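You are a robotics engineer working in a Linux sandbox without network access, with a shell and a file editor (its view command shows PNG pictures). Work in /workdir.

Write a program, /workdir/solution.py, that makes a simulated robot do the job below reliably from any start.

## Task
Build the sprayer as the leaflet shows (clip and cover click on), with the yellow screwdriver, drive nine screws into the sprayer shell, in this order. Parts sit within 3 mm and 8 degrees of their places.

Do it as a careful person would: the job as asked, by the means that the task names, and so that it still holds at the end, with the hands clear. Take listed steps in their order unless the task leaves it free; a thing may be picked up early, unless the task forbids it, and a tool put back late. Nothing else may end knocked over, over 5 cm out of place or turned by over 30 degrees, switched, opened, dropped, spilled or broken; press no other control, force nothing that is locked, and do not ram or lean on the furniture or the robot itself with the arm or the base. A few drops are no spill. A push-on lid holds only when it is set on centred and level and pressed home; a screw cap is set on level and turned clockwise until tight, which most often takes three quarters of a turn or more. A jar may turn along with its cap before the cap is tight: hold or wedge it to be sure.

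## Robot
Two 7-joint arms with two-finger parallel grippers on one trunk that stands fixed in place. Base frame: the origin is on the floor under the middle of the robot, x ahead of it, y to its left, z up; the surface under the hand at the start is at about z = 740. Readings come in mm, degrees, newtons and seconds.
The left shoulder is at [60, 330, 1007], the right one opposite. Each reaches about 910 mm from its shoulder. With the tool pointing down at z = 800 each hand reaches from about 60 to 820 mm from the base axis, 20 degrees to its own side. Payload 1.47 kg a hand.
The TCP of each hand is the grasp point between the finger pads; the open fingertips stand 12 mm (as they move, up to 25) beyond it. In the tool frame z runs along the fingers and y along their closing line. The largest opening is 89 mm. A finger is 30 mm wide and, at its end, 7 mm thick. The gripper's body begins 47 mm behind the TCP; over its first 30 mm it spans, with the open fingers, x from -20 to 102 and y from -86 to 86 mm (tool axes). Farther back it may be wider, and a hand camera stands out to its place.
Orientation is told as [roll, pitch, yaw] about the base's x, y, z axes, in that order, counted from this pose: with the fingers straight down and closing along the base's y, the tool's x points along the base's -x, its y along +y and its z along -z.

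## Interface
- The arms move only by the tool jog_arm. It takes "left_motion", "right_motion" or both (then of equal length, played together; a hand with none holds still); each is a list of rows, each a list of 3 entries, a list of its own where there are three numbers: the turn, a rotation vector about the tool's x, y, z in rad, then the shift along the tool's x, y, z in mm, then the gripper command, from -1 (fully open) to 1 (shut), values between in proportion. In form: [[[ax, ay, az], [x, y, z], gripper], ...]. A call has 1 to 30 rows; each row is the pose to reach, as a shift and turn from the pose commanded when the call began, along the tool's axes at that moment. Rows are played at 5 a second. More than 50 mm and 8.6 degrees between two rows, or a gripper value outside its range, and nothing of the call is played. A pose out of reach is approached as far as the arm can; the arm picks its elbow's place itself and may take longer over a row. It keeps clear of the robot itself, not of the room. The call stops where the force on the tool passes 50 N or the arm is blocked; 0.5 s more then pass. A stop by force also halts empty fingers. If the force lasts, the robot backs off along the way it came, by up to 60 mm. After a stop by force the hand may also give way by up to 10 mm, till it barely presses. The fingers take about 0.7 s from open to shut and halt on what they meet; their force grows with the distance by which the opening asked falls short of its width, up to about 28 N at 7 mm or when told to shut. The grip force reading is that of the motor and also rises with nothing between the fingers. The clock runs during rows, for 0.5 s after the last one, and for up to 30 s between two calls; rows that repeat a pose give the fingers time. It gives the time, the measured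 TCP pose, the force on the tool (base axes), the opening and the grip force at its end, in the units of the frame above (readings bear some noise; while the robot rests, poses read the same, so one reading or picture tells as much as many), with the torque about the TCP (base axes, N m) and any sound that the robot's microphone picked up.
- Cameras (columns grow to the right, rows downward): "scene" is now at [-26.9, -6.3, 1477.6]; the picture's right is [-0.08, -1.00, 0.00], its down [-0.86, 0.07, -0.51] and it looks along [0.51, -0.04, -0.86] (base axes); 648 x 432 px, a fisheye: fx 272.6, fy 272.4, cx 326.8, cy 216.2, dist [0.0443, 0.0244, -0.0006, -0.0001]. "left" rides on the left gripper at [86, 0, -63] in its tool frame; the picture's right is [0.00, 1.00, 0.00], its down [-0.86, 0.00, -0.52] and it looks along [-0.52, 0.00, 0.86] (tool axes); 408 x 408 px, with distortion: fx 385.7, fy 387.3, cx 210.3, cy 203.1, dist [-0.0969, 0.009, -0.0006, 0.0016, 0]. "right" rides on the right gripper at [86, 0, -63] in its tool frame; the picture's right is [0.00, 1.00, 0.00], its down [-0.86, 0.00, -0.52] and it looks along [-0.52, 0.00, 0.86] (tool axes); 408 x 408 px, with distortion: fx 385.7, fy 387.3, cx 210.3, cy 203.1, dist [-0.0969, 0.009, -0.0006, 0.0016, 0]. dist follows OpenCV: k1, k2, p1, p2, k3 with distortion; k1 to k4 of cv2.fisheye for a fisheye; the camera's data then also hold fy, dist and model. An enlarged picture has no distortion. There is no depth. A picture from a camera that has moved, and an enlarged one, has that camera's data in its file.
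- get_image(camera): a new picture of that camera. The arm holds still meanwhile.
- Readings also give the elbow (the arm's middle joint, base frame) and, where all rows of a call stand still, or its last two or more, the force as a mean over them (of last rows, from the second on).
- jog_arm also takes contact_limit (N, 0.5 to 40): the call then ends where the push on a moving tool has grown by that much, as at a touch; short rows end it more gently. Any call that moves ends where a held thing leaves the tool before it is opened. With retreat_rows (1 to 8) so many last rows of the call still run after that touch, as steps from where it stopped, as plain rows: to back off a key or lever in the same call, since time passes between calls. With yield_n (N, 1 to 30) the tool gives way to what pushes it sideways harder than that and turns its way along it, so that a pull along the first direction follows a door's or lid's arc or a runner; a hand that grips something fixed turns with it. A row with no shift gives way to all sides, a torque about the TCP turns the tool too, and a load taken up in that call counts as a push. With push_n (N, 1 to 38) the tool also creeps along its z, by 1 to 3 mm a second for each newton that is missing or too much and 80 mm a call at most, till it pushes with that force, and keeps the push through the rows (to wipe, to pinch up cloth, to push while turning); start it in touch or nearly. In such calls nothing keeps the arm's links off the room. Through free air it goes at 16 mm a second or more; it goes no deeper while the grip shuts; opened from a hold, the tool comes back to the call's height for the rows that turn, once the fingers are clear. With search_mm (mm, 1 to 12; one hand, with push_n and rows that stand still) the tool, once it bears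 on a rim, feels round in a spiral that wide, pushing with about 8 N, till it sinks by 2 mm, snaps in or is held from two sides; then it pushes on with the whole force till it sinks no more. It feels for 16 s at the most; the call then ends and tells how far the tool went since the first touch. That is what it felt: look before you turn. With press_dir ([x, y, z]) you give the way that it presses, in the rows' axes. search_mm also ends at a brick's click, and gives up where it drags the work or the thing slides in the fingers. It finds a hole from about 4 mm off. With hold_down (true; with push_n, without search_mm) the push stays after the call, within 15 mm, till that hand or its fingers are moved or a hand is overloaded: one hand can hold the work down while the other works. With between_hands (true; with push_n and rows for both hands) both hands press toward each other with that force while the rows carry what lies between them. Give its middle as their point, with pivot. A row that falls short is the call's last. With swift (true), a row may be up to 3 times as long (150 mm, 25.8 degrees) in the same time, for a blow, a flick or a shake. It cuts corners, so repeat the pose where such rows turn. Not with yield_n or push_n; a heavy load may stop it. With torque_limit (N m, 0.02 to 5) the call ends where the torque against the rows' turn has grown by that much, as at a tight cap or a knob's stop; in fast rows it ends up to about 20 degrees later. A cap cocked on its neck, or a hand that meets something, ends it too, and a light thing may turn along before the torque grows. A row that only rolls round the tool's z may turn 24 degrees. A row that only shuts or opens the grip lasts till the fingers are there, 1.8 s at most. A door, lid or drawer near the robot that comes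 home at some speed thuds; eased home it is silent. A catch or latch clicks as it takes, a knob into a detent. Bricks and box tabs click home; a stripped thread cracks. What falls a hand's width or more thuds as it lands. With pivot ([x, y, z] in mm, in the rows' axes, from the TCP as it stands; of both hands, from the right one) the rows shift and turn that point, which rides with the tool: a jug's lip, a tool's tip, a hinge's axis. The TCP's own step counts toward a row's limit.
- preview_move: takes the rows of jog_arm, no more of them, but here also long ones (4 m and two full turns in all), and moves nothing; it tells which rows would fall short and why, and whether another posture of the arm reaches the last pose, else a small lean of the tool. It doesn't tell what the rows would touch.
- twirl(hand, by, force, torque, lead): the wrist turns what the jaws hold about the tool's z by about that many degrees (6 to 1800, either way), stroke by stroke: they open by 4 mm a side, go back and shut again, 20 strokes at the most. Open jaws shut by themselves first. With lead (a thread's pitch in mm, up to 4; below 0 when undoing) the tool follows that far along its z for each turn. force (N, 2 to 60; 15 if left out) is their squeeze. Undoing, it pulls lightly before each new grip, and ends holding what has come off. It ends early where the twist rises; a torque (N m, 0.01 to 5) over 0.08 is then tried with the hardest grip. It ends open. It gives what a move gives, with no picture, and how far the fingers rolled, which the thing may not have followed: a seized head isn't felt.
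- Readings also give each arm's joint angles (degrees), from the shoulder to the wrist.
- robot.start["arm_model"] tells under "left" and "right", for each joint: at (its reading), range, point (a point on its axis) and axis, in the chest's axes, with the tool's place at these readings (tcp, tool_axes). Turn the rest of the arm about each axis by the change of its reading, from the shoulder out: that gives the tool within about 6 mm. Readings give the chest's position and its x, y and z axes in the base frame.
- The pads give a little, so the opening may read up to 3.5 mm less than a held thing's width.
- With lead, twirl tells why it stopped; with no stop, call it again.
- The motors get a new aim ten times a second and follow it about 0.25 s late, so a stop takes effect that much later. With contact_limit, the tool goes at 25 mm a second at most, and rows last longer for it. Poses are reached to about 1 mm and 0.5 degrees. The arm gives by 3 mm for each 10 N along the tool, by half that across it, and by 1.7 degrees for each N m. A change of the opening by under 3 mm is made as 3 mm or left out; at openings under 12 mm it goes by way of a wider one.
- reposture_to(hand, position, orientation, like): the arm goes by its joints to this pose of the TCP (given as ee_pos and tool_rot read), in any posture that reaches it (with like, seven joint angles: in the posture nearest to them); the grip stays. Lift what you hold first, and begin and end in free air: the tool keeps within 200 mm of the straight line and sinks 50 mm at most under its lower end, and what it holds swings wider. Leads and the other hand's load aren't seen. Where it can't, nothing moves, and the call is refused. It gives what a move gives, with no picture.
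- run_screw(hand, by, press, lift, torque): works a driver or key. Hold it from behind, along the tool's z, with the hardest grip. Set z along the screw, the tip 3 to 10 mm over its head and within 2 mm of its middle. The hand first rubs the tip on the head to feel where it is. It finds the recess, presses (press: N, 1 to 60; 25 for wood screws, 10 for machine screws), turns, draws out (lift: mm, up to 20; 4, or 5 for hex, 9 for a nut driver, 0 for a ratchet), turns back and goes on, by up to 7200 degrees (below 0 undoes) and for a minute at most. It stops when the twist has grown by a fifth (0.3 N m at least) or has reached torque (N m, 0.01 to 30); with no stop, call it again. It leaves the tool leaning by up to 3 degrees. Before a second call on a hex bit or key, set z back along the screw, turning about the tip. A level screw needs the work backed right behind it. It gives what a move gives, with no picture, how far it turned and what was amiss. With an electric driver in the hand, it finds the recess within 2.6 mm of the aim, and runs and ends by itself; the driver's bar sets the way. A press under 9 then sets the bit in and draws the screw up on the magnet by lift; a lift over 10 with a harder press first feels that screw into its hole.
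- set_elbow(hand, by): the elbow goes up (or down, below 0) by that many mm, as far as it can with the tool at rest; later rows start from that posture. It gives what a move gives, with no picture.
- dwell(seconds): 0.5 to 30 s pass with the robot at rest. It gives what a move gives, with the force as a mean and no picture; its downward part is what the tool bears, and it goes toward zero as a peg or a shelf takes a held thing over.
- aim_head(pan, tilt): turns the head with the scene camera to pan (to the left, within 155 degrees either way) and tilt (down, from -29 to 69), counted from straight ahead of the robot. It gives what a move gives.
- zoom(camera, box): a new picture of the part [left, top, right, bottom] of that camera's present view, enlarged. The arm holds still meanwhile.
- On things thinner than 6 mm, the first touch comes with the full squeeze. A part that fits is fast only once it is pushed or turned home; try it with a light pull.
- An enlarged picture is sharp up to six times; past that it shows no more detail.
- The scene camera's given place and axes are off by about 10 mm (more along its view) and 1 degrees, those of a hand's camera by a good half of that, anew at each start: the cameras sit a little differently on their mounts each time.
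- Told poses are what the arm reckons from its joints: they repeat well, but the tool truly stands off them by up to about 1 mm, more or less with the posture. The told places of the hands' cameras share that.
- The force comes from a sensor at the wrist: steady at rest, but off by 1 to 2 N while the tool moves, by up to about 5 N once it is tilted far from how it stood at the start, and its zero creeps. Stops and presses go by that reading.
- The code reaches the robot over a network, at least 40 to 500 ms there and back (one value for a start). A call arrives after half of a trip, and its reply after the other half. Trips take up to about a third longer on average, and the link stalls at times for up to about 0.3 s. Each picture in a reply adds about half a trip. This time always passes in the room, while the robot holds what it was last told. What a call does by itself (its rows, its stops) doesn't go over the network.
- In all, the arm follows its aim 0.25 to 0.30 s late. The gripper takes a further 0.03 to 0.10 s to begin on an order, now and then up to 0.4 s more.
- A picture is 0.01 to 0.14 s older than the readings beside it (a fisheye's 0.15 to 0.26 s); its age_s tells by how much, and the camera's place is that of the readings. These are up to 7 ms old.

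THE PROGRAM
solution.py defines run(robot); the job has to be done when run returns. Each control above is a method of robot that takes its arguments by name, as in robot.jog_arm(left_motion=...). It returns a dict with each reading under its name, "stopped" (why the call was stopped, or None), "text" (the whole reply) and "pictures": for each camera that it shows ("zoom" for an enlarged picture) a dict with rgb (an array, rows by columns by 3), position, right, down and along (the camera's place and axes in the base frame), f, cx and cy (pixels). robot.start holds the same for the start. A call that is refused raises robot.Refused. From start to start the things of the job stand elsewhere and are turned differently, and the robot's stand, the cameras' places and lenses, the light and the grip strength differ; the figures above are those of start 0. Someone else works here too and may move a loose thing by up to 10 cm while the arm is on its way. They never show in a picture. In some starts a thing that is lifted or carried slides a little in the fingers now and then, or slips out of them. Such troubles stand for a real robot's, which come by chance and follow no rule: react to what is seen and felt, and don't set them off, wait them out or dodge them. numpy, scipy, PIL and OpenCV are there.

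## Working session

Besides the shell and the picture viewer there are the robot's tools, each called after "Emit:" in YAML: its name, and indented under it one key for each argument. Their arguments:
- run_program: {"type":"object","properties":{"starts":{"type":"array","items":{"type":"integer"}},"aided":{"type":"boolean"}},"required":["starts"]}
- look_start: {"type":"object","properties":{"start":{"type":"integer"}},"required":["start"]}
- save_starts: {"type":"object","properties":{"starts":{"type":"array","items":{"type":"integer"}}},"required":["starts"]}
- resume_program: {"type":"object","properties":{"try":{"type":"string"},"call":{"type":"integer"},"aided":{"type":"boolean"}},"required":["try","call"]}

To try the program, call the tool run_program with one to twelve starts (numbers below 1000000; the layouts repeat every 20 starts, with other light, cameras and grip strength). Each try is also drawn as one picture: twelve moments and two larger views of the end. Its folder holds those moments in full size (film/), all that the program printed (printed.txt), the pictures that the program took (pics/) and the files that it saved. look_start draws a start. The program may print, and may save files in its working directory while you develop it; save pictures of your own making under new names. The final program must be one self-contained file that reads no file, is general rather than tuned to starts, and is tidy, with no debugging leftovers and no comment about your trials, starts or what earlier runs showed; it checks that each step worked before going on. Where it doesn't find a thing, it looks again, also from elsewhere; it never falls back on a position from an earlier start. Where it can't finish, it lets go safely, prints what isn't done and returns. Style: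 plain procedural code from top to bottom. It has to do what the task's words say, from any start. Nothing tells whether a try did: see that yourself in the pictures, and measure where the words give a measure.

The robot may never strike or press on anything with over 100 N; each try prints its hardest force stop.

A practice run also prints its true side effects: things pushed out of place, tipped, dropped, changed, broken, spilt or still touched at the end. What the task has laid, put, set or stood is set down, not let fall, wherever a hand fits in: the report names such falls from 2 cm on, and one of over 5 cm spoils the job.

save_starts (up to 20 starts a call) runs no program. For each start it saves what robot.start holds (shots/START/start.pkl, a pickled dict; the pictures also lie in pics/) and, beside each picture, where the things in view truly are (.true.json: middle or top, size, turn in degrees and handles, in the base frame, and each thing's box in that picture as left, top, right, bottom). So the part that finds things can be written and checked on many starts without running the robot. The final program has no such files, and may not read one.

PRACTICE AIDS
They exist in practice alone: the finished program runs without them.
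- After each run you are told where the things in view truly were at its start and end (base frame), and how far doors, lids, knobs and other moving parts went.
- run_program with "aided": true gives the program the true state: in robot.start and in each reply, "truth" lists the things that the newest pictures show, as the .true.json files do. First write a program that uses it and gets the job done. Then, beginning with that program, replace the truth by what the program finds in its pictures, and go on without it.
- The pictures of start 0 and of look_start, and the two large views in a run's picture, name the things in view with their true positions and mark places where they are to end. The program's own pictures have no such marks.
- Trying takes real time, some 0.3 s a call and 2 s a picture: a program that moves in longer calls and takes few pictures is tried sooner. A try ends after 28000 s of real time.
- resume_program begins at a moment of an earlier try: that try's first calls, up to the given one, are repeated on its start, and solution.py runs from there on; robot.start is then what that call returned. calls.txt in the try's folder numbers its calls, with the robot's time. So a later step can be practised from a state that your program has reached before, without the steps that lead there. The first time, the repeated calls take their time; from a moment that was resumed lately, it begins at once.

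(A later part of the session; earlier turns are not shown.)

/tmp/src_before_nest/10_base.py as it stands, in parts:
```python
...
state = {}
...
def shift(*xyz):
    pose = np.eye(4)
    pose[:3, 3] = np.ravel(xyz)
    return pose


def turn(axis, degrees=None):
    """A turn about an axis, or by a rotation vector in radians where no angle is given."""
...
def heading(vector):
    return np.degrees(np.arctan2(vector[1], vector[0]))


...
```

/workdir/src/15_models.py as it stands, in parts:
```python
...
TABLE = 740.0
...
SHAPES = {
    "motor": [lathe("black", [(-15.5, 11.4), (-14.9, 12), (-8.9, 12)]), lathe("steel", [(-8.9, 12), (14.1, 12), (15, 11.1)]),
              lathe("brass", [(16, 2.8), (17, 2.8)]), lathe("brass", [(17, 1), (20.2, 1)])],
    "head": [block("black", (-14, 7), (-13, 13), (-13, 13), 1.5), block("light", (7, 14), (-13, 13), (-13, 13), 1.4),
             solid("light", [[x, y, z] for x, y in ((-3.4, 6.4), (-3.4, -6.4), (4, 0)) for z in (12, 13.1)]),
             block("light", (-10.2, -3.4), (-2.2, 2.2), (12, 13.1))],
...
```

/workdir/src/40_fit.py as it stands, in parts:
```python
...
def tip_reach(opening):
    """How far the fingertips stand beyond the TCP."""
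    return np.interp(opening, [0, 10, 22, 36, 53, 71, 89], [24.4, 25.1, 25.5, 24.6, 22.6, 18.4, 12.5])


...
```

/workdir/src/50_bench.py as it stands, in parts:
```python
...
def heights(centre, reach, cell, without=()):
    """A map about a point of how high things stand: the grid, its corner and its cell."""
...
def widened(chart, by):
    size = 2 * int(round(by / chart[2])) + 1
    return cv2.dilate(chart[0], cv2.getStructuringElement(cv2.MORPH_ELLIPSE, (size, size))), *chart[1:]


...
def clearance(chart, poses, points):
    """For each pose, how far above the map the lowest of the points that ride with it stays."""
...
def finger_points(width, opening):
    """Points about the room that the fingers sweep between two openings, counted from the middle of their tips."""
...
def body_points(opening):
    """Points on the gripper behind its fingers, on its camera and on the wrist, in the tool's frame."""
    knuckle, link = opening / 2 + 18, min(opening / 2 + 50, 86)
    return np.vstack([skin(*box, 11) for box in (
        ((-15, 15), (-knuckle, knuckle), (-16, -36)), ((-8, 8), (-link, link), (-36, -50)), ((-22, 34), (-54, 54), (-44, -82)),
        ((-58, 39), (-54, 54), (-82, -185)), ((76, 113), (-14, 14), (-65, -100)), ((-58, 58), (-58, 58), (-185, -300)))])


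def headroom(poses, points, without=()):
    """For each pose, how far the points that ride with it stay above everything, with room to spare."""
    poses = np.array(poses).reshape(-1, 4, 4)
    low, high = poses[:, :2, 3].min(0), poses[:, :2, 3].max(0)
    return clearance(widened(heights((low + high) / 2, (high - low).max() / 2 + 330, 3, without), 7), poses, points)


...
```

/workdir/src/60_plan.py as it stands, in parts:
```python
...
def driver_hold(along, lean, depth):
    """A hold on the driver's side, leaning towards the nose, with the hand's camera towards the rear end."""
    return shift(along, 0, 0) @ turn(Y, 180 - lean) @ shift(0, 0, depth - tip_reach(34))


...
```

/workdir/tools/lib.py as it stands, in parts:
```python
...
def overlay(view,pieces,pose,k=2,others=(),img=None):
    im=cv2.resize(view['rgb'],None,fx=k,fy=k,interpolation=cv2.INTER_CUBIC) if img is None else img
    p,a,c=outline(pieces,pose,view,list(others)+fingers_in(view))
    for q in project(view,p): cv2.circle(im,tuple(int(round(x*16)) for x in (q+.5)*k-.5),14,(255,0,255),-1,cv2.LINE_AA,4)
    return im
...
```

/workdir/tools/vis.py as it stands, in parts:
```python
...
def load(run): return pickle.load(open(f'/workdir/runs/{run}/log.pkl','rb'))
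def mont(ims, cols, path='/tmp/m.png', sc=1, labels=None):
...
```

View /workdir/runs/036_start15/film.png

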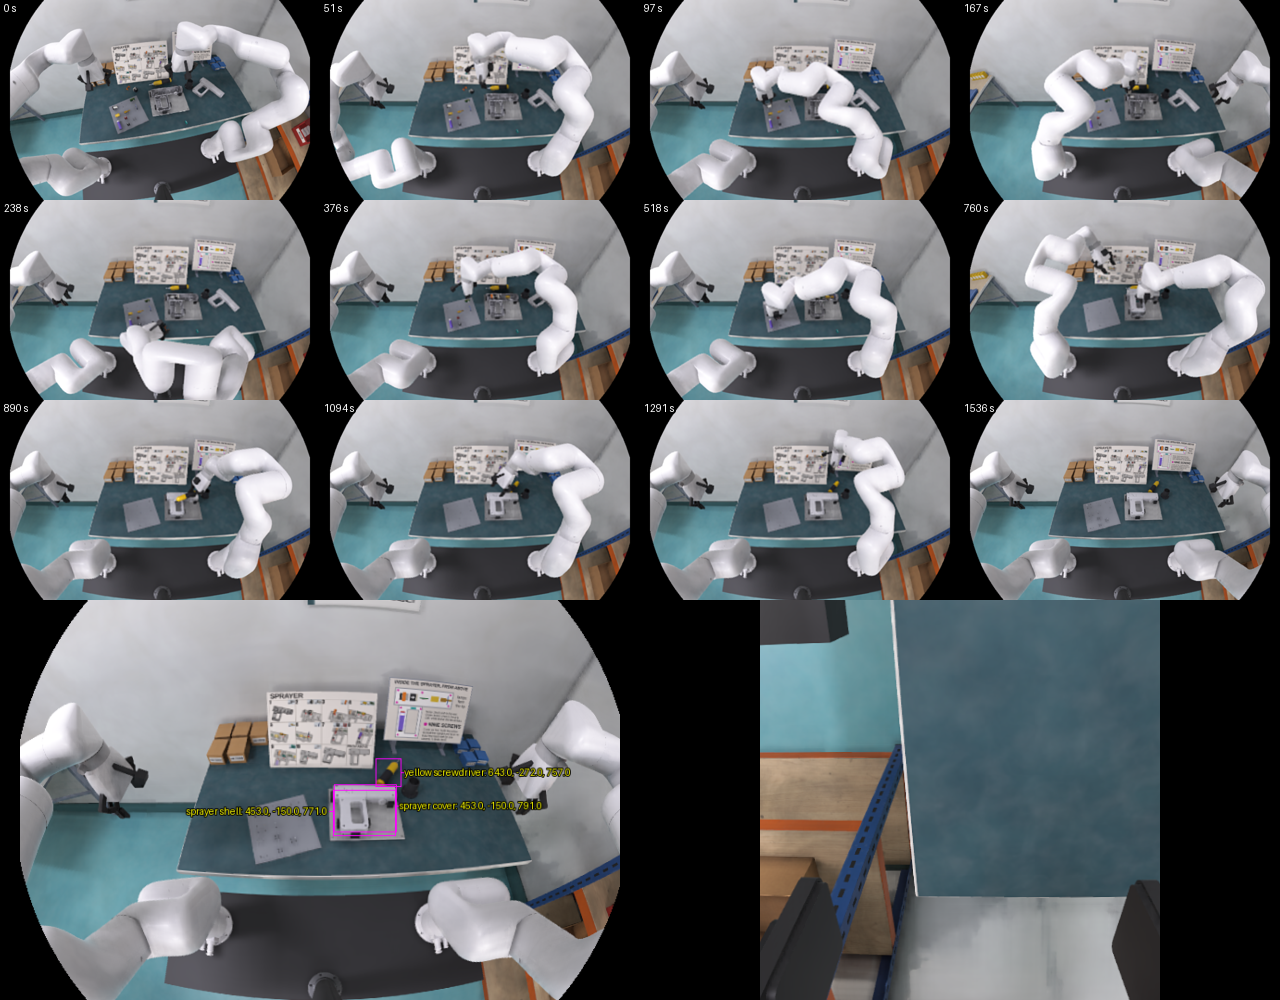

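```bash
cd /workdir && for d in runs/036_* runs/035_* runs/034_*; do echo "## $d"; sed -n '/CHECKPOINT screws/,$p' $d/out.txt | grep "plan driver\|watch \|glance\| well \|pushed" | cut -c1-150 | awk '/ well /{printf "%s:%s d=%s ", $2,$3,$5; next} /pushed/{printf "p=%s | ", $4; next} /glance/{printf "g=%s ", $4; next} {print ""; print}'; echo; done 2>&1 | cut -c1-420
```

```text
## runs/036_start10

 plan driver right 0.56 120 [-26.41, 0.0, 17.6] [0.34, 0.0, -0.94]

 plan driver right 0.56 120 [-26.41, 0.0, 17.6] [0.34, 0.0, -0.94]

   watch cost inf 0
g=2.57 6:0 d=2.95 p=-3.05] | g=7.65 
   watch cost 9.05 2

   watch driver 0.81 slid 2.27 [1.17, -0.73, 1.79] [0.93, -0.09, -0.06] [0.8, 0.8, 0.8, 0.8, 0.7, 0.81, 0.12, 0.81]  [473.66, -136.61, 903.68] [475.08
g=0.58 8:0 d=7.08 p=-7.38] | g=0.99 7:0 d=7.6 p=-7.9] | g=1.36 5:0 d=7.3 p=-7.4] | g=0.85 1:0 d=7.6 p=-7.9] | g=1.14 0:0 d=7.6 p=-8.6] | g=0.97 2:0 d=7.0 p=-7.8] | g=1.27 3:0 d=7.41 p=-8.71] | g=2.14 
   watch cost inf 0
g=0.16 4:0 d=6.7 p=-7.0] | g=3.82 
   watch cost 9.99 2

   watch driver 0.71 slid 3.94 [-0.68, 4.19, -0.57] [0.4, -0.33, -1.55] [0.71, 0.09, 0.63, 0.71, 0.71, 0.62, 0.71, 0.03]  [428.86, -213.48, 797.66] [4

## runs/036_start13

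 plan driver right 0.08 120 [-23.04, 0.0, 11.33] [0.26, 0.0, -0.97]

   watch cost 8.98 2

   watch driver 0.85 slid 1.69 [-1.46, -1.05, 0.25] [0.73, 0.32, 0.79] [0.85, 0.84, 0.85, 0.85, 0.76, 0.85, 0.62, 0.58]  [473.9, -139.47, 903.65] [473
g=7.9 6:0 d=7.9 p=-8.0] | g=0.79 8:0 d=8.1 p=-8.4] | g=0.99 7:0 d=7.71 p=-8.01] | g=1.56 5:0 d=7.51 p=-7.61] | g=1.26 1:0 d=7.9 p=-8.2] | g=2.48 
   watch cost inf 0
g=0.27 0:0 d=7.9 p=-9.3] | g=1.7 2:0 d=6.19 p=-7.29] | g=1.46 3:0 d=7.08 p=-8.18] | g=0.95 4:0 d=6.9 p=-7.1] | g=5.0 
   watch cost inf 0

## runs/036_start14

 plan driver right 0.12 280 [-23.04, 0.0, 11.33] [0.26, 0.0, -0.97]

   watch cost 4.74 2

   watch driver 0.77 slid 1.87 [-0.79, 0.67, 1.24] [0.29, -1.12, 0.11] [0.77, 0.76, 0.77, 0.76, 0.45, 0.77, 0.43, 0.73]  [623.45, -39.99, 904.74] [623
g=2.91 6:0 d=7.29 p=-7.39] | g=1.22 8:0 d=7.9 p=-8.0] | g=0.79 7:0 d=7.6 p=-8.3] | g=0.68 5:0 d=7.6 p=-7.8] | g=1.15 1:0 d=7.6 p=-8.1] | g=1.43 0:0 d=7.6 p=-8.9] | g=1.19 2:0 d=6.69 p=-7.29] | g=1.06 3:0 d=7.19 p=-8.29] | g=2.29 
   watch cost 4.73 2

   watch driver 0.79 slid 0.62 [-0.04, 0.37, -0.59] [-0.07, -0.06, -0.61] [0.78, 0.54, 0.79, 0.78, 0.77, 0.65, 0.66, 0.46]  [642.31, -147.52, 905.52] 
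g=0.34 4:0 d=6.37 p=-6.87] | g=2.6 
   watch cost 6.04 2

   watch driver 0.77 slid 3.63 [1.36, -2.86, -2.48] [0.91, -0.76, 1.5] [0.73, 0.77, 0.74, 0.74, 0.74, 0.73, 0.62, 0.74]  [375.1, 17.48, 796.88] [375.3

## runs/036_start15

 plan driver right 2.01 110 [-63.92, 0.0, 16.97] [0.42, 0.0, -0.91]

   watch cost inf 0
g=4.97 6:0 d=13.59 p=-29.49] | g=1.73 8:0 d=7.6 p=-8.2] | g=9.76 
   watch cost 9.55 2

   watch driver 0.07 slid 3.33 [-2.62, -1.31, -1.64] [0.39, 0.21, 0.72] [0.05, 0.05, 0.04, 0.07, 0.06, 0.06, 0.04, 0.07]  [372.56, -66.9, 902.67] [371
g=0.64 7:0 d=9.7 p=-10.3] | g=3.4 
   watch cost inf 0
g=0.52 5:0 d=6.01 p=-6.11] | g=7.08 
   watch cost inf 0
g=0.48 1:0 d=13.1 p=-13.3] | g=10.69 
   watch cost inf 0
g=0.91 
## runs/036_start16

 plan driver right 0.49 290 [-18.98, 0.0, 11.68] [-0.09, 0.0, -1.0]

   watch cost 4.68 2

   watch driver 0.66 slid 1.86 [1.65, 1.11, 0.29] [-0.04, -0.34, -1.27] [0.65, 0.64, 0.65, 0.65, 0.63, 0.66, 0.57, 0.58]  [523.7, -90.73, 902.9] [522.
g=6.73 6:0 d=7.27 p=-7.37] | g=0.63 8:0 d=8.3 p=-8.4] | g=1.29 7:0 d=7.7 p=-7.9] | g=0.54 5:0 d=7.6 p=-7.8] | g=0.28 1:0 d=7.8 p=-8.2] | g=0.82 0:0 d=7.3 p=-8.8] | g=0.68 2:0 d=6.5 p=-7.3] | g=0.61 3:0 d=7.0 p=-8.3] | g=0.48 4:0 d=6.6 p=-6.8] | g=2.35 
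   watch cost 3.45 2

   watch driver 0.78 slid 2.49 [0.52, 0.99, -2.42] [0.51, -0.85, 0.39] [0.76, 0.77, 0.78, 0.76, 0.78, 0.77, 0.74, 0.78]  [435.11, -276.39, 796.99] [43

## runs/036_start17

 plan driver right 0.05 130 [-23.04, 0.0, 11.33] [0.26, 0.0, -0.97]

 plan driver right 0.05 130 [-23.04, 0.0, 11.33] [0.26, 0.0, -0.97]

   watch cost 7.2 2

   watch driver 0.78 slid 2.41 [2.45, -0.11, 0.07] [0.31, 0.62, 0.07] [0.78, 0.77, 0.78, 0.52, 0.73, 0.77, 0.68, 0.76]  [474.63, -40.18, 903.49] [474.
g=2.18 6:0 d=6.14 p=-6.44] | g=1.34 8:0 d=7.7 p=-8.0] | g=0.69 7:0 d=0.4 
   watch cost 5.52 2

   watch driver 0.76 slid 2.1 [2.07, 0.01, -0.31] [0.01, 0.15, -0.31] [0.75, 0.75, 0.74, 0.75, 0.76, 0.75, 0.5, 0.68]  [372.84, 33.08, 903.17] [373.34
g=0.46 7:1 d=6.33 p=-6.43] | g=1.06 5:0 d=0.3 
   watch cost 6.53 2

   watch driver 0.8 slid 1.51 [0.56, 1.39, -0.91] [0.04, -0.51, -0.87] [0.8, 0.38, 0.78, 0.79, 0.8, 0.77, 0.47, 0.64]  [473.89, 33.91, 903.81] [473.96
g=0.76 5:1 d=-0.73 5:2 d=-1.03 5:3 d=6.67 p=-6.87] | g=0.73 1:0 d=7.5 p=-8.0] | g=0.77 0:0 d=7.6 p=-8.7] | g=0.93 2:0 d=7.1 p=-7.6] | g=0.69 3:0 d=7.2 p=-8.0] | g=0.22 4:0 d=7.2 p=-7.5] | g=3.76 
   watch cost 2.89 2

   watch driver 0.65 slid 3.33 [3.14, -0.52, -1.03] [-0.66, -0.45, 0.38] [0.6, 0.58, 0.65, 0.59, 0.6, 0.58, 0.62, 0.58]  [541.35, -367.14, 796.04] [54

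## runs/036_start18

 plan driver right 0.1 280 [-23.04, 0.0, 11.33] [0.26, 0.0, -0.97]

   watch cost 4.7 2

   watch driver 0.69 slid 1.97 [-0.19, 1.1, 1.63] [-0.36, -0.31, -0.66] [0.69, 0.66, 0.66, 0.59, 0.59, 0.67, 0.59, 0.57]  [623.87, -90.15, 904.28] [62
g=3.94 6:0 d=8.12 p=-8.22] | g=1.92 8:0 d=8.09 p=-8.19] | g=1.96 7:0 d=7.9 p=-8.1] | g=5.43 
   watch cost 4.69 2

   watch driver 0.8 slid 2.37 [-2.01, 0.19, 1.38] [-0.42, 1.04, 0.08] [0.76, 0.52, 0.76, 0.75, 0.77, 0.8, 0.72, 0.48]  [623.54, -16.46, 904.24] [623.7
g=0.65 5:0 d=7.52 p=-7.62] | g=0.7 1:0 d=7.5 p=-8.0] | g=0.69 0:0 d=7.3 p=-8.7] | g=0.56 2:0 d=6.7 p=-7.5] | g=0.27 3:0 d=6.9 p=-8.2] | g=1.32 4:0 d=6.9 p=-7.1] | g=6.89 
   watch cost 6.73 2

   watch driver 0.8 slid 3.9 [-2.47, -3.17, -1.66] [-0.07, -1.48, 1.28] [0.8, 0.15, 0.79, 0.8, 0.8, 0.8, 0.79, 0.3]  [656.74, -373.66, 797.67] [658.07

## runs/036_start19

 plan driver right 0.0 280 [-24.01, 0.0, 11.02] [0.34, 0.0, -0.94]

   watch cost 4.7 2

   watch driver 0.64 slid 3.52 [2.72, -1.56, 2.17] [-0.06, 1.25, 0.33] [0.63, 0.64, 0.63, 0.48, 0.63, 0.64, 0.51, 0.63]  [623.32, -90.63, 903.97] [622
g=11.45 6:0 d=-0.46 
   watch cost 4.7 2

   watch driver 0.67 slid 1.01 [0.66, -0.74, 0.04] [0.25, 0.24, -0.28] [0.66, 0.62, 0.67, 0.67, 0.65, 0.67, 0.58, 0.56]  [623.16, -90.95, 903.99] [622
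g=1.2 6:1 d=6.5 p=-6.5] | g=2.95 
   watch cost 4.68 2

   watch driver 0.62 slid 2.27 [1.81, 1.76, 0.66] [-0.58, 0.97, -1.14] [0.57, 0.57, 0.57, 0.61, 0.52, 0.57, 0.51, 0.62]  [522.16, -86.39, 904.24] [522
g=1.69 8:0 d=-0.86 
   watch cost 4.68 2

   watch driver 0.64 slid 1.44 [-0.63, -0.13, -1.78] [-0.1, -1.65, -0.01] [0.55, 0.55, 0.55, 0.64, 0.64, 0.55, 0.59, 0.55]  [522.17, -86.42, 904.03] [
g=0.7 8:1 d=6.19 p=-6.49] | g=2.23 
   watch cost 4.67 2

   watch driver 0.62 slid 1.84 [-0.26, -0.29, -2.32] [0.07, -1.92, 0.55] [0.62, 0.4, 0.49, 0.62, 0.62, 0.48, 0.62, 0.33]  [522.85, -16.07, 902.46] [52
g=1.65 7:0 d=7.25 p=-7.65] | g=0.94 5:0 d=7.79 p=-7.99] | g=1.07 1:0 d=7.5 p=-7.9] | g=1.52 0:0 d=8.09 p=-8.99] | g=0.94 2:0 d=6.9 p=-7.6] | g=2.47 
   watch cost 7.52 2

   watch driver 0.81 slid 3.02 [0.8, -2.69, 1.92] [0.02, 0.83, 1.08] [0.8, 0.8, 0.8, 0.8, 0.8, 0.81, 0.8, 0.8]  [682.63, -198.01, 904.52] [681.53, -19
g=3.62 3:0 d=6.8 p=-7.6] | g=4.77 
   watch cost 4.75 2

   watch driver 0.72 slid 2.34 [0.45, 2.41, 1.04] [-0.87, 0.57, -0.84] [0.72, 0.72, 0.71, 0.71, 0.72, 0.72, 0.69, 0.56]  [642.7, -198.21, 905.14] [643
g=4.49 4:0 d=6.43 p=-6.63] | g=7.73 
   watch cost 2.66 2

   watch driver 0.61 slid 2.23 [-1.64, 0.93, -1.55] [-0.24, -1.8, 0.74] [0.61, 0.56, 0.57, 0.6, 0.58, 0.58, 0.6, 0.55]  [431.88, -107.46, 800.71] [430

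## runs/036_start3

 plan driver right 0.44 280 [-23.04, 0.0, 11.33] [0.26, 0.0, -0.97]

   watch cost 4.83 2

   watch driver 0.81 slid 1.48 [-0.58, 1.3, -0.89] [0.11, -0.22, -1.21] [0.81, 0.5, 0.81, 0.81, 0.81, 0.81, 0.61, 0.44]  [573.08, -191.13, 904.22] [57
g=3.98 6:0 d=6.97 p=-7.07] | g=0.76 8:0 d=8.09 p=-8.29] | g=1.1 7:0 d=8.01 p=-8.01] | g=0.87 5:0 d=7.81 p=-7.91] | g=0.49 1:0 d=7.6 p=-8.1] | g=0.49 0:0 d=7.5 p=-8.8] | g=1.01 2:0 d=6.89 p=-7.79] | g=1.78 3:0 d=6.89 p=-7.89] | g=0.93 4:0 d=6.9 p=-7.3] | g=1.0 
## runs/035_start11

 plan driver left 0.21 210 [-23.04, 0.0, 11.33] [0.26, 0.0, -0.97]

   watch cost 7.0 2

   watch driver 0.64 slid 2.43 [-2.03, -0.88, 1.04] [-0.76, 0.82, 0.09] [0.63, 0.51, 0.57, 0.64, 0.62, 0.61, 0.39, 0.31]  [523.55, -41.61, 903.81] [52
g=5.61 6:0 d=9.52 p=-9.62] | g=1.49 8:0 d=7.7 p=-8.3] | g=1.18 7:0 d=7.61 p=-7.91] | g=0.89 5:0 d=7.6 p=-7.7] | g=0.7 1:0 d=7.5 p=-8.0] | g=1.09 0:0 d=7.8 p=-8.8] | g=1.46 2:0 d=6.79 p=-7.89] | g=2.15 
   watch cost 8.39 2

   watch driver 0.64 slid 2.19 [-1.23, -2.04, -0.25] [-0.25, -1.36, 0.79] [0.64, 0.35, 0.63, 0.57, 0.59, 0.34, 0.38, 0.33]  [584.43, -147.81, 906.6] [
g=0.95 3:0 d=2.46 
   watch cost 8.22 2

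   watch driver 0.63 slid 2.11 [1.51, 1.54, -0.47] [-0.12, -0.18, -0.51] [0.63, 0.32, 0.62, 0.61, 0.62, 0.34, 0.45, 0.37]  [583.2, -147.48, 903.01] [5
g=0.94 3:1 d=1.82 3:2 d=3.92 p=-7.82] | g=0.66 4:0 d=7.1 p=-7.5] | g=2.25 
   watch cost 2.86 4

   watch driver 0.68 slid 2.8 [2.36, 0.79, 1.86] [-0.46, 1.41, -0.27] [0.68, 0.68, 0.67, 0.68, 0.68, 0.68, 0.68, 0.68]  [484.73, -217.17, 797.16] [483

## runs/035_start12

 plan driver right 0.22 290 [-21.02, 0.0, 11.68] [0.09, 0.0, -1.0]

   watch cost 4.65 2

   watch driver 0.67 slid 2.64 [-2.01, 0.39, 1.68] [0.64, 0.08, -1.59] [0.63, 0.52, 0.62, 0.65, 0.43, 0.67, 0.22, 0.53]  [524.01, -90.77, 903.29] [521
g=12.25 6:0 d=9.92 p=-10.02] | g=0.69 8:0 d=7.81 p=-8.01] | g=2.0 
   watch cost 4.62 2

   watch driver 0.75 slid 2.53 [-0.06, 1.27, -2.34] [-0.56, -1.05, 0.74] [0.75, 0.23, 0.74, 0.75, 0.74, 0.57, 0.74, 0.27]  [422.49, -15.28, 903.64] [4
g=0.34 7:0 d=7.18 p=-7.38] | g=2.03 
   watch cost 4.64 2

   watch driver 0.77 slid 0.87 [-0.03, -0.5, 0.6] [-0.25, -0.44, 0.19] [0.77, 0.55, 0.76, 0.77, 0.77, 0.77, 0.25, 0.47]  [523.95, -16.14, 904.05] [523
g=1.1 5:0 d=7.37 p=-7.47] | g=0.75 1:0 d=2.0 
   watch cost 4.7 2

   watch driver 0.75 slid 1.04 [0.85, -0.05, 0.68] [-0.1, 0.19, 0.39] [0.75, 0.42, 0.75, 0.74, 0.75, 0.55, 0.42, 0.42]  [541.35, 1.47, 903.96] [541.75
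g=0.75 1:1 d=7.67 p=-8.17] | g=0.73 0:0 d=7.6 p=-9.0] | g=1.09 2:0 d=6.5 p=-7.0] | g=0.7 3:0 d=-0.5 
   watch cost 4.82 2

   watch driver 0.67 slid 1.84 [0.25, -0.99, 2.02] [0.33, 1.2, 0.94] [0.66, 0.67, 0.66, 0.67, 0.66, 0.66, 0.56, 0.66]  [584.84, -196.88, 904.95] [585.
g=0.42 3:1 d=6.45 p=-7.65] | g=1.85 4:0 d=6.9 p=-7.1] | g=2.26 
   watch cost inf 0

## runs/034_start1

 plan driver right 0.08 290 [-23.04, 0.0, 11.33] [0.26, 0.0, -0.97]

   watch cost 4.66 3

   watch driver 0.64 slid 1.63 [1.55, 0.77, -0.04] [0.61, -0.12, -1.46] [0.63, 0.58, 0.63, 0.45, 0.58, 0.64, 0.45, 0.43]  [523.5, -40.67, 904.47] [522
g=4.76 6:0 d=6.68 p=-6.78] | g=1.31 8:0 d=7.79 p=-8.09] | g=1.54 7:0 d=7.8 p=-8.1] | g=0.73 5:0 d=7.51 p=-7.61] | g=0.42 1:0 d=7.8 p=-8.2] | g=0.57 0:0 d=7.4 p=-9.0] | g=2.18 
   watch cost 4.68 2

   watch driver 0.76 slid 1.19 [-0.05, -1.27, 0.92] [-0.13, 0.48, 1.54] [0.75, 0.61, 0.76, 0.75, 0.39, 0.62, 0.39, 0.6]  [583.03, -37.0, 908.78] [583.
g=1.23 2:0 d=6.32 p=-7.12] | g=1.2 3:0 d=7.19 p=-8.49] | g=1.33 4:0 d=6.7 p=-7.1] | g=1.8 
   watch cost 4.39 2

   watch driver 0.7 slid 2.27 [-0.44, 0.46, -2.14] [0.3, 0.07, -0.25] [0.65, 0.16, 0.66, 0.66, 0.66, 0.7, 0.65, 0.44]  [633.69, -293.63, 797.78] [633.

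   watch cost 4.39 2

   watch driver 0.72 slid 0.75 [0.16, -0.34, -0.73] [0.11, -0.09, 0.24] [0.68, 0.69, 0.69, 0.69, 0.69, 0.69, 0.69, 0.72]  [633.29, -293.15, 796.51] [6

## runs/034_start10

 plan driver right 0.56 120 [-26.41, 0.0, 17.6] [0.34, 0.0, -0.94]

## runs/034_start3

 plan driver right 0.43 280 [-23.04, 0.0, 11.33] [0.26, 0.0, -0.97]

   watch cost 4.71 2

   watch driver 0.72 slid 0.95 [0.5, 0.93, -0.45] [-0.43, 0.43, -1.36] [0.71, 0.46, 0.71, 0.72, 0.68, 0.7, 0.59, 0.41]  [573.0, -191.07, 903.63] [571.
g=3.72 6:0 d=7.23 p=-7.43] | g=0.38 8:0 d=7.79 p=-8.19] | g=0.67 7:0 d=7.6 p=-7.8] | g=0.9 5:0 d=7.91 p=-8.01] | g=0.71 1:0 d=7.8 p=-8.2] | g=0.27 0:0 d=7.61 p=-8.71] | g=0.43 2:0 d=6.89 p=-7.89] | g=0.93 3:0 d=6.89 p=-8.09] | g=0.35 4:0 d=6.8 p=-7.0] | g=1.49 
   watch cost 3.24 2

   watch driver 0.7 slid 2.45 [2.08, -1.43, -0.65] [0.72, -0.83, 1.24] [0.69, 0.7, 0.69, 0.67, 0.69, 0.69, 0.67, 0.69]  [472.07, -351.21, 802.57] [469

## runs/034_start9

 plan driver right 0.46 290 [-20.0, 0.0, 11.73] [0.0, 0.0, -1.0]

   watch cost 4.68 2

   watch driver 0.69 slid 2.96 [-0.3, 1.61, 2.92] [0.06, 0.94, -0.83] [0.67, 0.69, 0.67, 0.67, 0.62, 0.68, 0.4, 0.57]  [523.74, 9.61, 903.47] [523.59,
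g=3.65 6:0 d=8.94 p=-9.04] | g=1.18 8:0 d=7.91 p=-8.11] | g=0.67 7:0 d=7.9 p=-8.1] | g=0.84 5:0 d=7.79 p=-7.99] | g=1.4 1:0 d=7.5 p=-8.0] | g=1.42 0:0 d=7.6 p=-9.2] | g=1.02 2:0 d=6.3 p=-7.1] | g=0.59 3:0 d=7.01 p=-8.61] | g=0.57 4:0 d=6.6 p=-6.7] | g=3.89 
   watch cost 5.17 2

   watch driver 0.8 slid 2.98 [-1.25, -2.73, 0.79] [0.31, -1.77, 1.5] [0.78, 0.37, 0.64, 0.8, 0.56, 0.37, 0.19, 0.37]  [674.74, -54.64, 796.07] [675.7
```

```bash
cd /workdir && grep "screw contrast" runs/036_start15/out.txt | sed -n '10,18p' | tr '\n' ';'; echo; cat tools/lib.py tools/vis.py | head -80; python - <<'E'
import pickle
L=pickle.load(open('/workdir/runs/036_start15/log.pkl','rb'))
for i,v in enumerate(L):
    if 'driver' in v['tag'] or v['tag']=='measure' and v['load']['name']=='driver': print(i,v['tag'],v.get('camera'), end=' | ')
E
```

```text
  screw contrast 6 -0.009999999776482582;  screw contrast 8 0.0;  screw contrast 7 0.019999999552965164;  screw contrast 5 0.009999999776482582;  screw contrast 1 0.03999999910593033;  screw contrast 0 -0.029999999329447746;  screw contrast 2 -0.019999999552965164;  screw contrast 3 -0.05000000074505806;  screw contrast 4 0.009999999776482582;
import sys,glob,pickle
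sys.path.insert(0,'/workdir/tools')
from vis import *
for _f in sorted(glob.glob('/workdir/src/[0-9]*.py')): exec(compile(open(_f).read(),_f,'exec'))
np.set_printoptions(precision=2,suppress=True,linewidth=170)
def ortho(view, frame, u0, u1, v0, v1, w, ppm=12, grid=5):
    """top-down resample in a frame at height w; u to the right, v up"""
    us=u0+(np.arange(int((u1-u0)*ppm))+.5)/ppm; vs=v1-(np.arange(int((v1-v0)*ppm))+.5)/ppm
    U,V=np.meshgrid(us,vs); px=project(view,apply(frame,np.stack([U,V,np.full_like(U,w)],-1))).astype(np.float32)
    im=cv2.remap(view['rgb'],px[...,0],px[...,1],cv2.INTER_CUBIC)
    if grid:
        for u in np.arange(np.ceil(u0),u1):
            x=int((u-u0)*ppm); big=u%grid==0
            cv2.line(im,(x,0),(x,10 if big else 4),(255,255,0),1)
            if u%(2*grid)==0: cv2.putText(im,'%d'%u,(x-10,24),0,0.4,(255,255,0),1,cv2.LINE_AA)
        for v in np.arange(np.ceil(v0),v1):
            y=int((v1-v)*ppm); big=v%grid==0
            cv2.line(im,(0,y),(10 if big else 4,y),(255,255,0),1)
            if v%(2*grid)==0: cv2.putText(im,'%d'%v,(12,y+4),0,0.4,(255,255,0),1,cv2.LINE_AA)
    return im
def stretch(im,lo=1,hi=99.5):
    a,b=np.percentile(im,[lo,hi]); return np.clip((im.astype(float)-a)/(b-a)*255,0,255).astype(np.uint8)
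def overlay(view,pieces,pose,k=2,others=(),img=None):
    im=cv2.resize(view['rgb'],None,fx=k,fy=k,interpolation=cv2.INTER_CUBIC) if img is None else img
    p,a,c=outline(pieces,pose,view,list(others)+fingers_in(view))
    for q in project(view,p): cv2.circle(im,tuple(int(round(x*16)) for x in (q+.5)*k-.5),14,(255,0,255),-1,cv2.LINE_AA,4)
    return im
def around(view,im,point,field,k=2,size=300):
    q=(project(view,point)+.5)*k; h=field*scale_at(view,point)*k/2
    M=np.array([[size/(2*h),0,size/2-q[0]*size/(2*h)],[0,size/(2*h),size/2-q[1]*size/(2*h)]])
    return cv2.warpAffine(im,M,(size,size),flags=cv2.INTER_LINEAR)
def ypr(p): return Rotation.from_matrix(p[:3,:3]).as_euler('ZYX',degrees=True)
NAMES={'motor':'pump motor','head':'pump head','clip':'orange motor clip','filter':'line filter','green':'green circuit board','jet':'brass jet','lamp':'blue lamp board','black':'black contact','red':'red contact','cell':'sprayer cell','switch':'teal micro switch','driver':'yellow screwdriver','cover':'sprayer cover'}
import json
def pic(f,camera='right'):
    j=json.load(open(f[:-4]+'.json')); t=told_pose(j)
    return dict(camera=camera,rgb=cv2.imread(f)[:,:,::-1].copy(),told=t,pose=t,f=j['f'],middle=np.array([j['cx'],j['cy']]),hands={})
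def say(*a): print(*[np.round(x, 2).tolist() if isinstance(x, (np.ndarray, float)) else x for x in a])
def keep(v,t): return v
def ypr_(p): return ypr(p)
TRUTH={}
def truth_of(n): return ""
import numpy as np, cv2, pickle
def load(run): return pickle.load(open(f'/workdir/runs/{run}/log.pkl','rb'))
def mont(ims, cols, path='/tmp/m.png', sc=1, labels=None):
    ims=[cv2.resize(i,None,fx=sc,fy=sc,interpolation=cv2.INTER_CUBIC if sc>1 else cv2.INTER_AREA) if sc!=1 else i.copy() for i in ims]
    h=max(i.shape[0] for i in ims); w=max(i.shape[1] for i in ims)
    rows=(len(ims)+cols-1)//cols
    M=np.zeros((rows*h,cols*w,3),np.uint8)
    for k,i in enumerate(ims):
        i=np.ascontiguousarray(i)
        if i.ndim==2: i=cv2.cvtColor(i,cv2.COLOR_GRAY2RGB)
        if labels: cv2.putText(i,str(labels[k]),(4,14),0,0.45,(255,255,0),1,cv2.LINE_AA)
        M[(k//cols)*h:(k//cols)*h+i.shape[0],(k%cols)*w:(k%cols)*w+i.shape[1]]=i
    cv2.imwrite(path,M[:,:,::-1])
198 driver right | 199 driver right | 200 driver right | 201 driver right | 202 driver right | 203 driver right | 204 watch driver left | 205 watch driver left | 206 measure None | 207 driver right | 208 driver right | 209 driver right | 210 driver right | 211 driver right | 212 driver right | 213 driver right | 224 driver right | 225 driver right | 226 driver right | 227 driver right | 237 driver right | 238 driver right | 248 driver right | 249 driver right | 259 driver right | 260 driver right | 270 driver right | 271 driver right | 281 driver right | 282 driver right | 292 driver right | 293 driver right | 303 driver right | 304 driver right | 314 driver right | 315 driver right | 325 driver right | 326 driver right | 336 driver right | 337 driver right | 
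```

```bash
cd /workdir && cat > /tmp/v.py <<'E'
exec(open('/workdir/tools/lib.py').read())
L=load('036_start15')
ims=[];lab=[]
m=L[206]
for i in (200,201,202,203,204,205,207,208,209,211,212,213):
    v=L[i]; 
    pose=v.get('fit', m['pose'])
    ims.append(cv2.resize(overlay(v,SHAPES['driver'],pose,1) if i>200 else v['rgb'],(400,400))); lab.append(i)
mont(ims,4,labels=lab)
E
python /tmp/v.py
```

```text
(no output)
```

View /tmp/m.png

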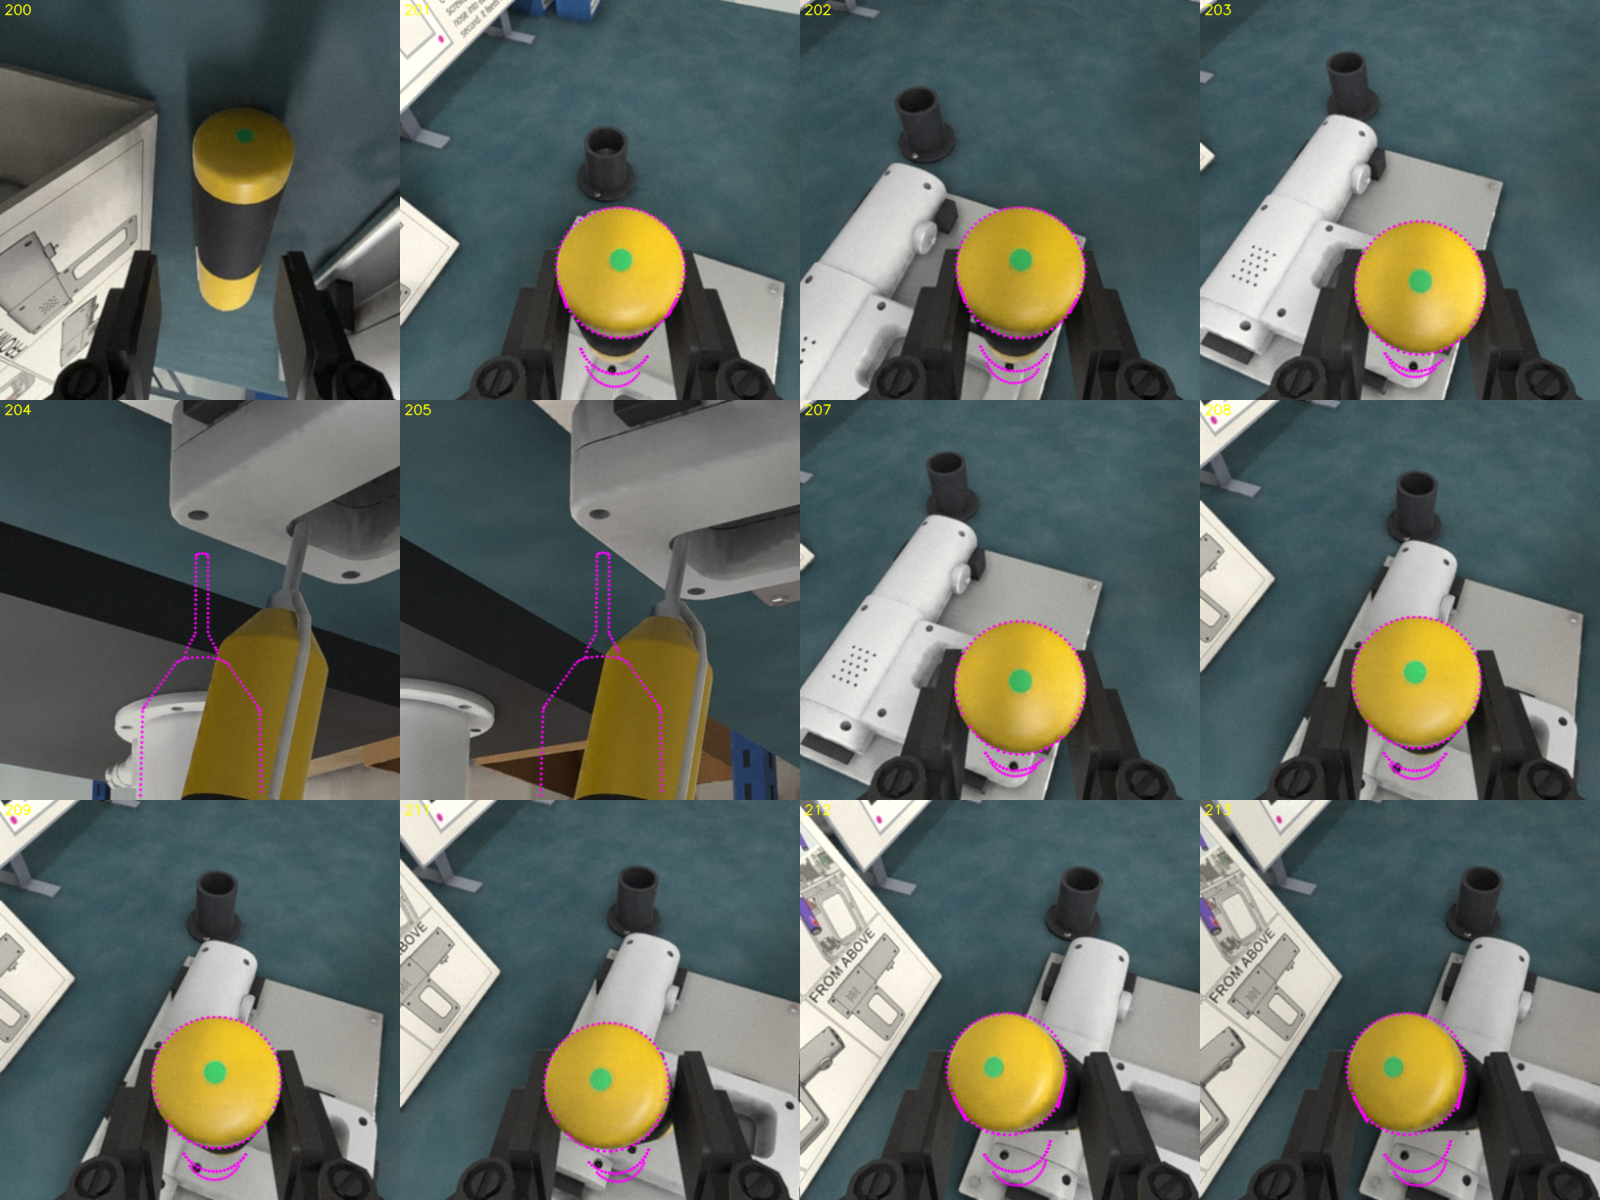

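```bash
cd /workdir && cat > /tmp/d1.py <<'E'
exec(open('/workdir/tools/lib.py').read())
state.update(pickle.load(open('/workdir/runs/036_start15/cp_screws.pkl','rb')), grasps={})
start=state['things']['driver']; print(start[:3,3], heading(start[:3,0]))
for along in (-56,-44,-32,-20):
  for lean in (0,15,25):
    out=[]
    for roll in (-20,-10,0,10,20):
        for depth in (6,13):
            p=(start@turn(X,roll)@driver_hold(along,lean,depth))[None]
            chart = widened(heights(start[:3, 3], 130, 0.5, ["driver"]), 1.5)
            f=clearance(chart,p@shift(0,0,tip_reach(34)),finger_points(34,41))[0]
            r=headroom(p,body_points(44),['driver'])[0]
            out.append('%5.1f/%5.1f'%(f,r))
    print(along,lean,' '.join(out))
g,c,cell=heights(start[:3,3],250,1)
im=cv2.applyColorMap(np.clip((g-TABLE)*1.5,0,255).astype(np.uint8),cv2.COLORMAP_TURBO)[::-1,::-1]
cv2.imwrite('/tmp/m.png',cv2.resize(im,None,fx=1.5,fy=1.5))
i=int(250); print(g[250:400:10,250+60]-TABLE)
E
python /tmp/d1.py; cat shots/15/pics/*scene.true.json 2>/dev/null | python -c "
import json,sys
for t in json.load(sys.stdin):
    if 'leaf' in t['name'] or 'sign' in t['name'] or 'hold' in t['name']: print(t)"
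```

```text
[ 621.1  -124.27  756.5 ] 96.8328722735917
-56 0   1.3/-18.6  -5.3/-25.1   5.6/ -4.0  -1.3/-10.9  10.3/-36.4   3.3/-43.4   5.6/-72.4  -1.3/-76.1   1.3/-103.2  -5.3/-103.2
-56 15  -1.3/-22.3  -7.7/-28.6   2.9/ -7.9  -3.8/-10.4   7.5/-32.7   0.8/-39.1   2.9/-65.9  -3.8/-73.5  -1.3/-96.3  -7.7/-97.9
-56 25  -3.1/-26.6  -9.0/-32.6   1.1/ -9.1  -5.2/ -4.6   5.7/-26.4  -0.6/-32.9   1.1/-46.8  -5.2/-60.1  -3.1/-74.1  -9.0/-86.1
-44 0   1.3/-18.5  -5.3/-25.1   5.7/ -3.9  -1.2/-10.8  10.3/-33.0   3.3/-40.0   5.7/-72.2  -1.2/-75.8   1.3/-104.9  -5.3/-105.3
-44 15  -1.3/-22.3  -7.7/-28.6   2.9/ -7.8  -3.7/-14.5   7.6/-33.1   0.8/-43.7   2.9/-73.4  -3.7/-76.1  -1.3/-104.8  -7.7/-104.2
-44 25  -3.0/-26.6  -9.0/-32.5   1.1/ -9.0  -5.1/-15.3   5.7/-32.0  -0.6/-40.9   1.1/-64.2  -5.1/-72.9  -3.0/-97.0  -9.0/-101.8
-32 0   1.3/-18.5  -5.3/-25.1   5.7/ -6.8  -1.2/-13.7  10.4/-29.1   3.4/-36.1   5.7/-68.2  -1.2/-71.7   1.3/-101.7  -5.3/-101.7
-32 15  -1.3/-22.2  -7.6/-28.6   3.0/ -7.8  -3.7/-14.5   7.6/-39.7   0.8/-46.8   3.0/-71.4  -3.7/-74.2  -1.3/-104.8  -7.6/-104.1
-32 25  -3.0/-26.5  -8.9/-32.5   1.2/-12.3  -5.1/-15.2   5.8/-42.2  -0.6/-48.4   1.2/-72.0  -5.1/-75.7  -3.0/-105.0  -8.9/-104.0
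-20 0   1.4/-21.4  -5.2/-28.0   5.7/ -6.8  -1.2/-13.7  10.4/-25.1   3.4/-32.1   5.7/-64.1  -1.2/-67.7   1.4/-97.9  -5.2/-97.6
-20 15  -1.2/-22.2  -7.6/-28.5   3.0/ -7.8  -3.7/-14.4   7.6/-39.0   0.9/-45.2   3.0/-69.4  -3.7/-72.2  -1.2/-102.7  -7.6/-102.0
-20 25  -3.0/-26.5  -8.9/-32.5   1.2/-12.3  -5.0/-18.5   5.8/-42.9  -0.5/-49.8   1.2/-75.1  -5.0/-78.8  -3.0/-104.9  -8.9/-103.9
[  0.     0.     0.     0.     0.     7.65  39.15  67.15  95.15 123.15 151.15 179.15 207.15 235.15 263.15]
  File "<string>", line 4, in <module>
    if 'leaf' in t['name'] or 'sign' in t['name'] or 'hold' in t['name']: print(t)
                 ~^^^^^^^^
TypeError: string indices must be integers, not 'str'
```

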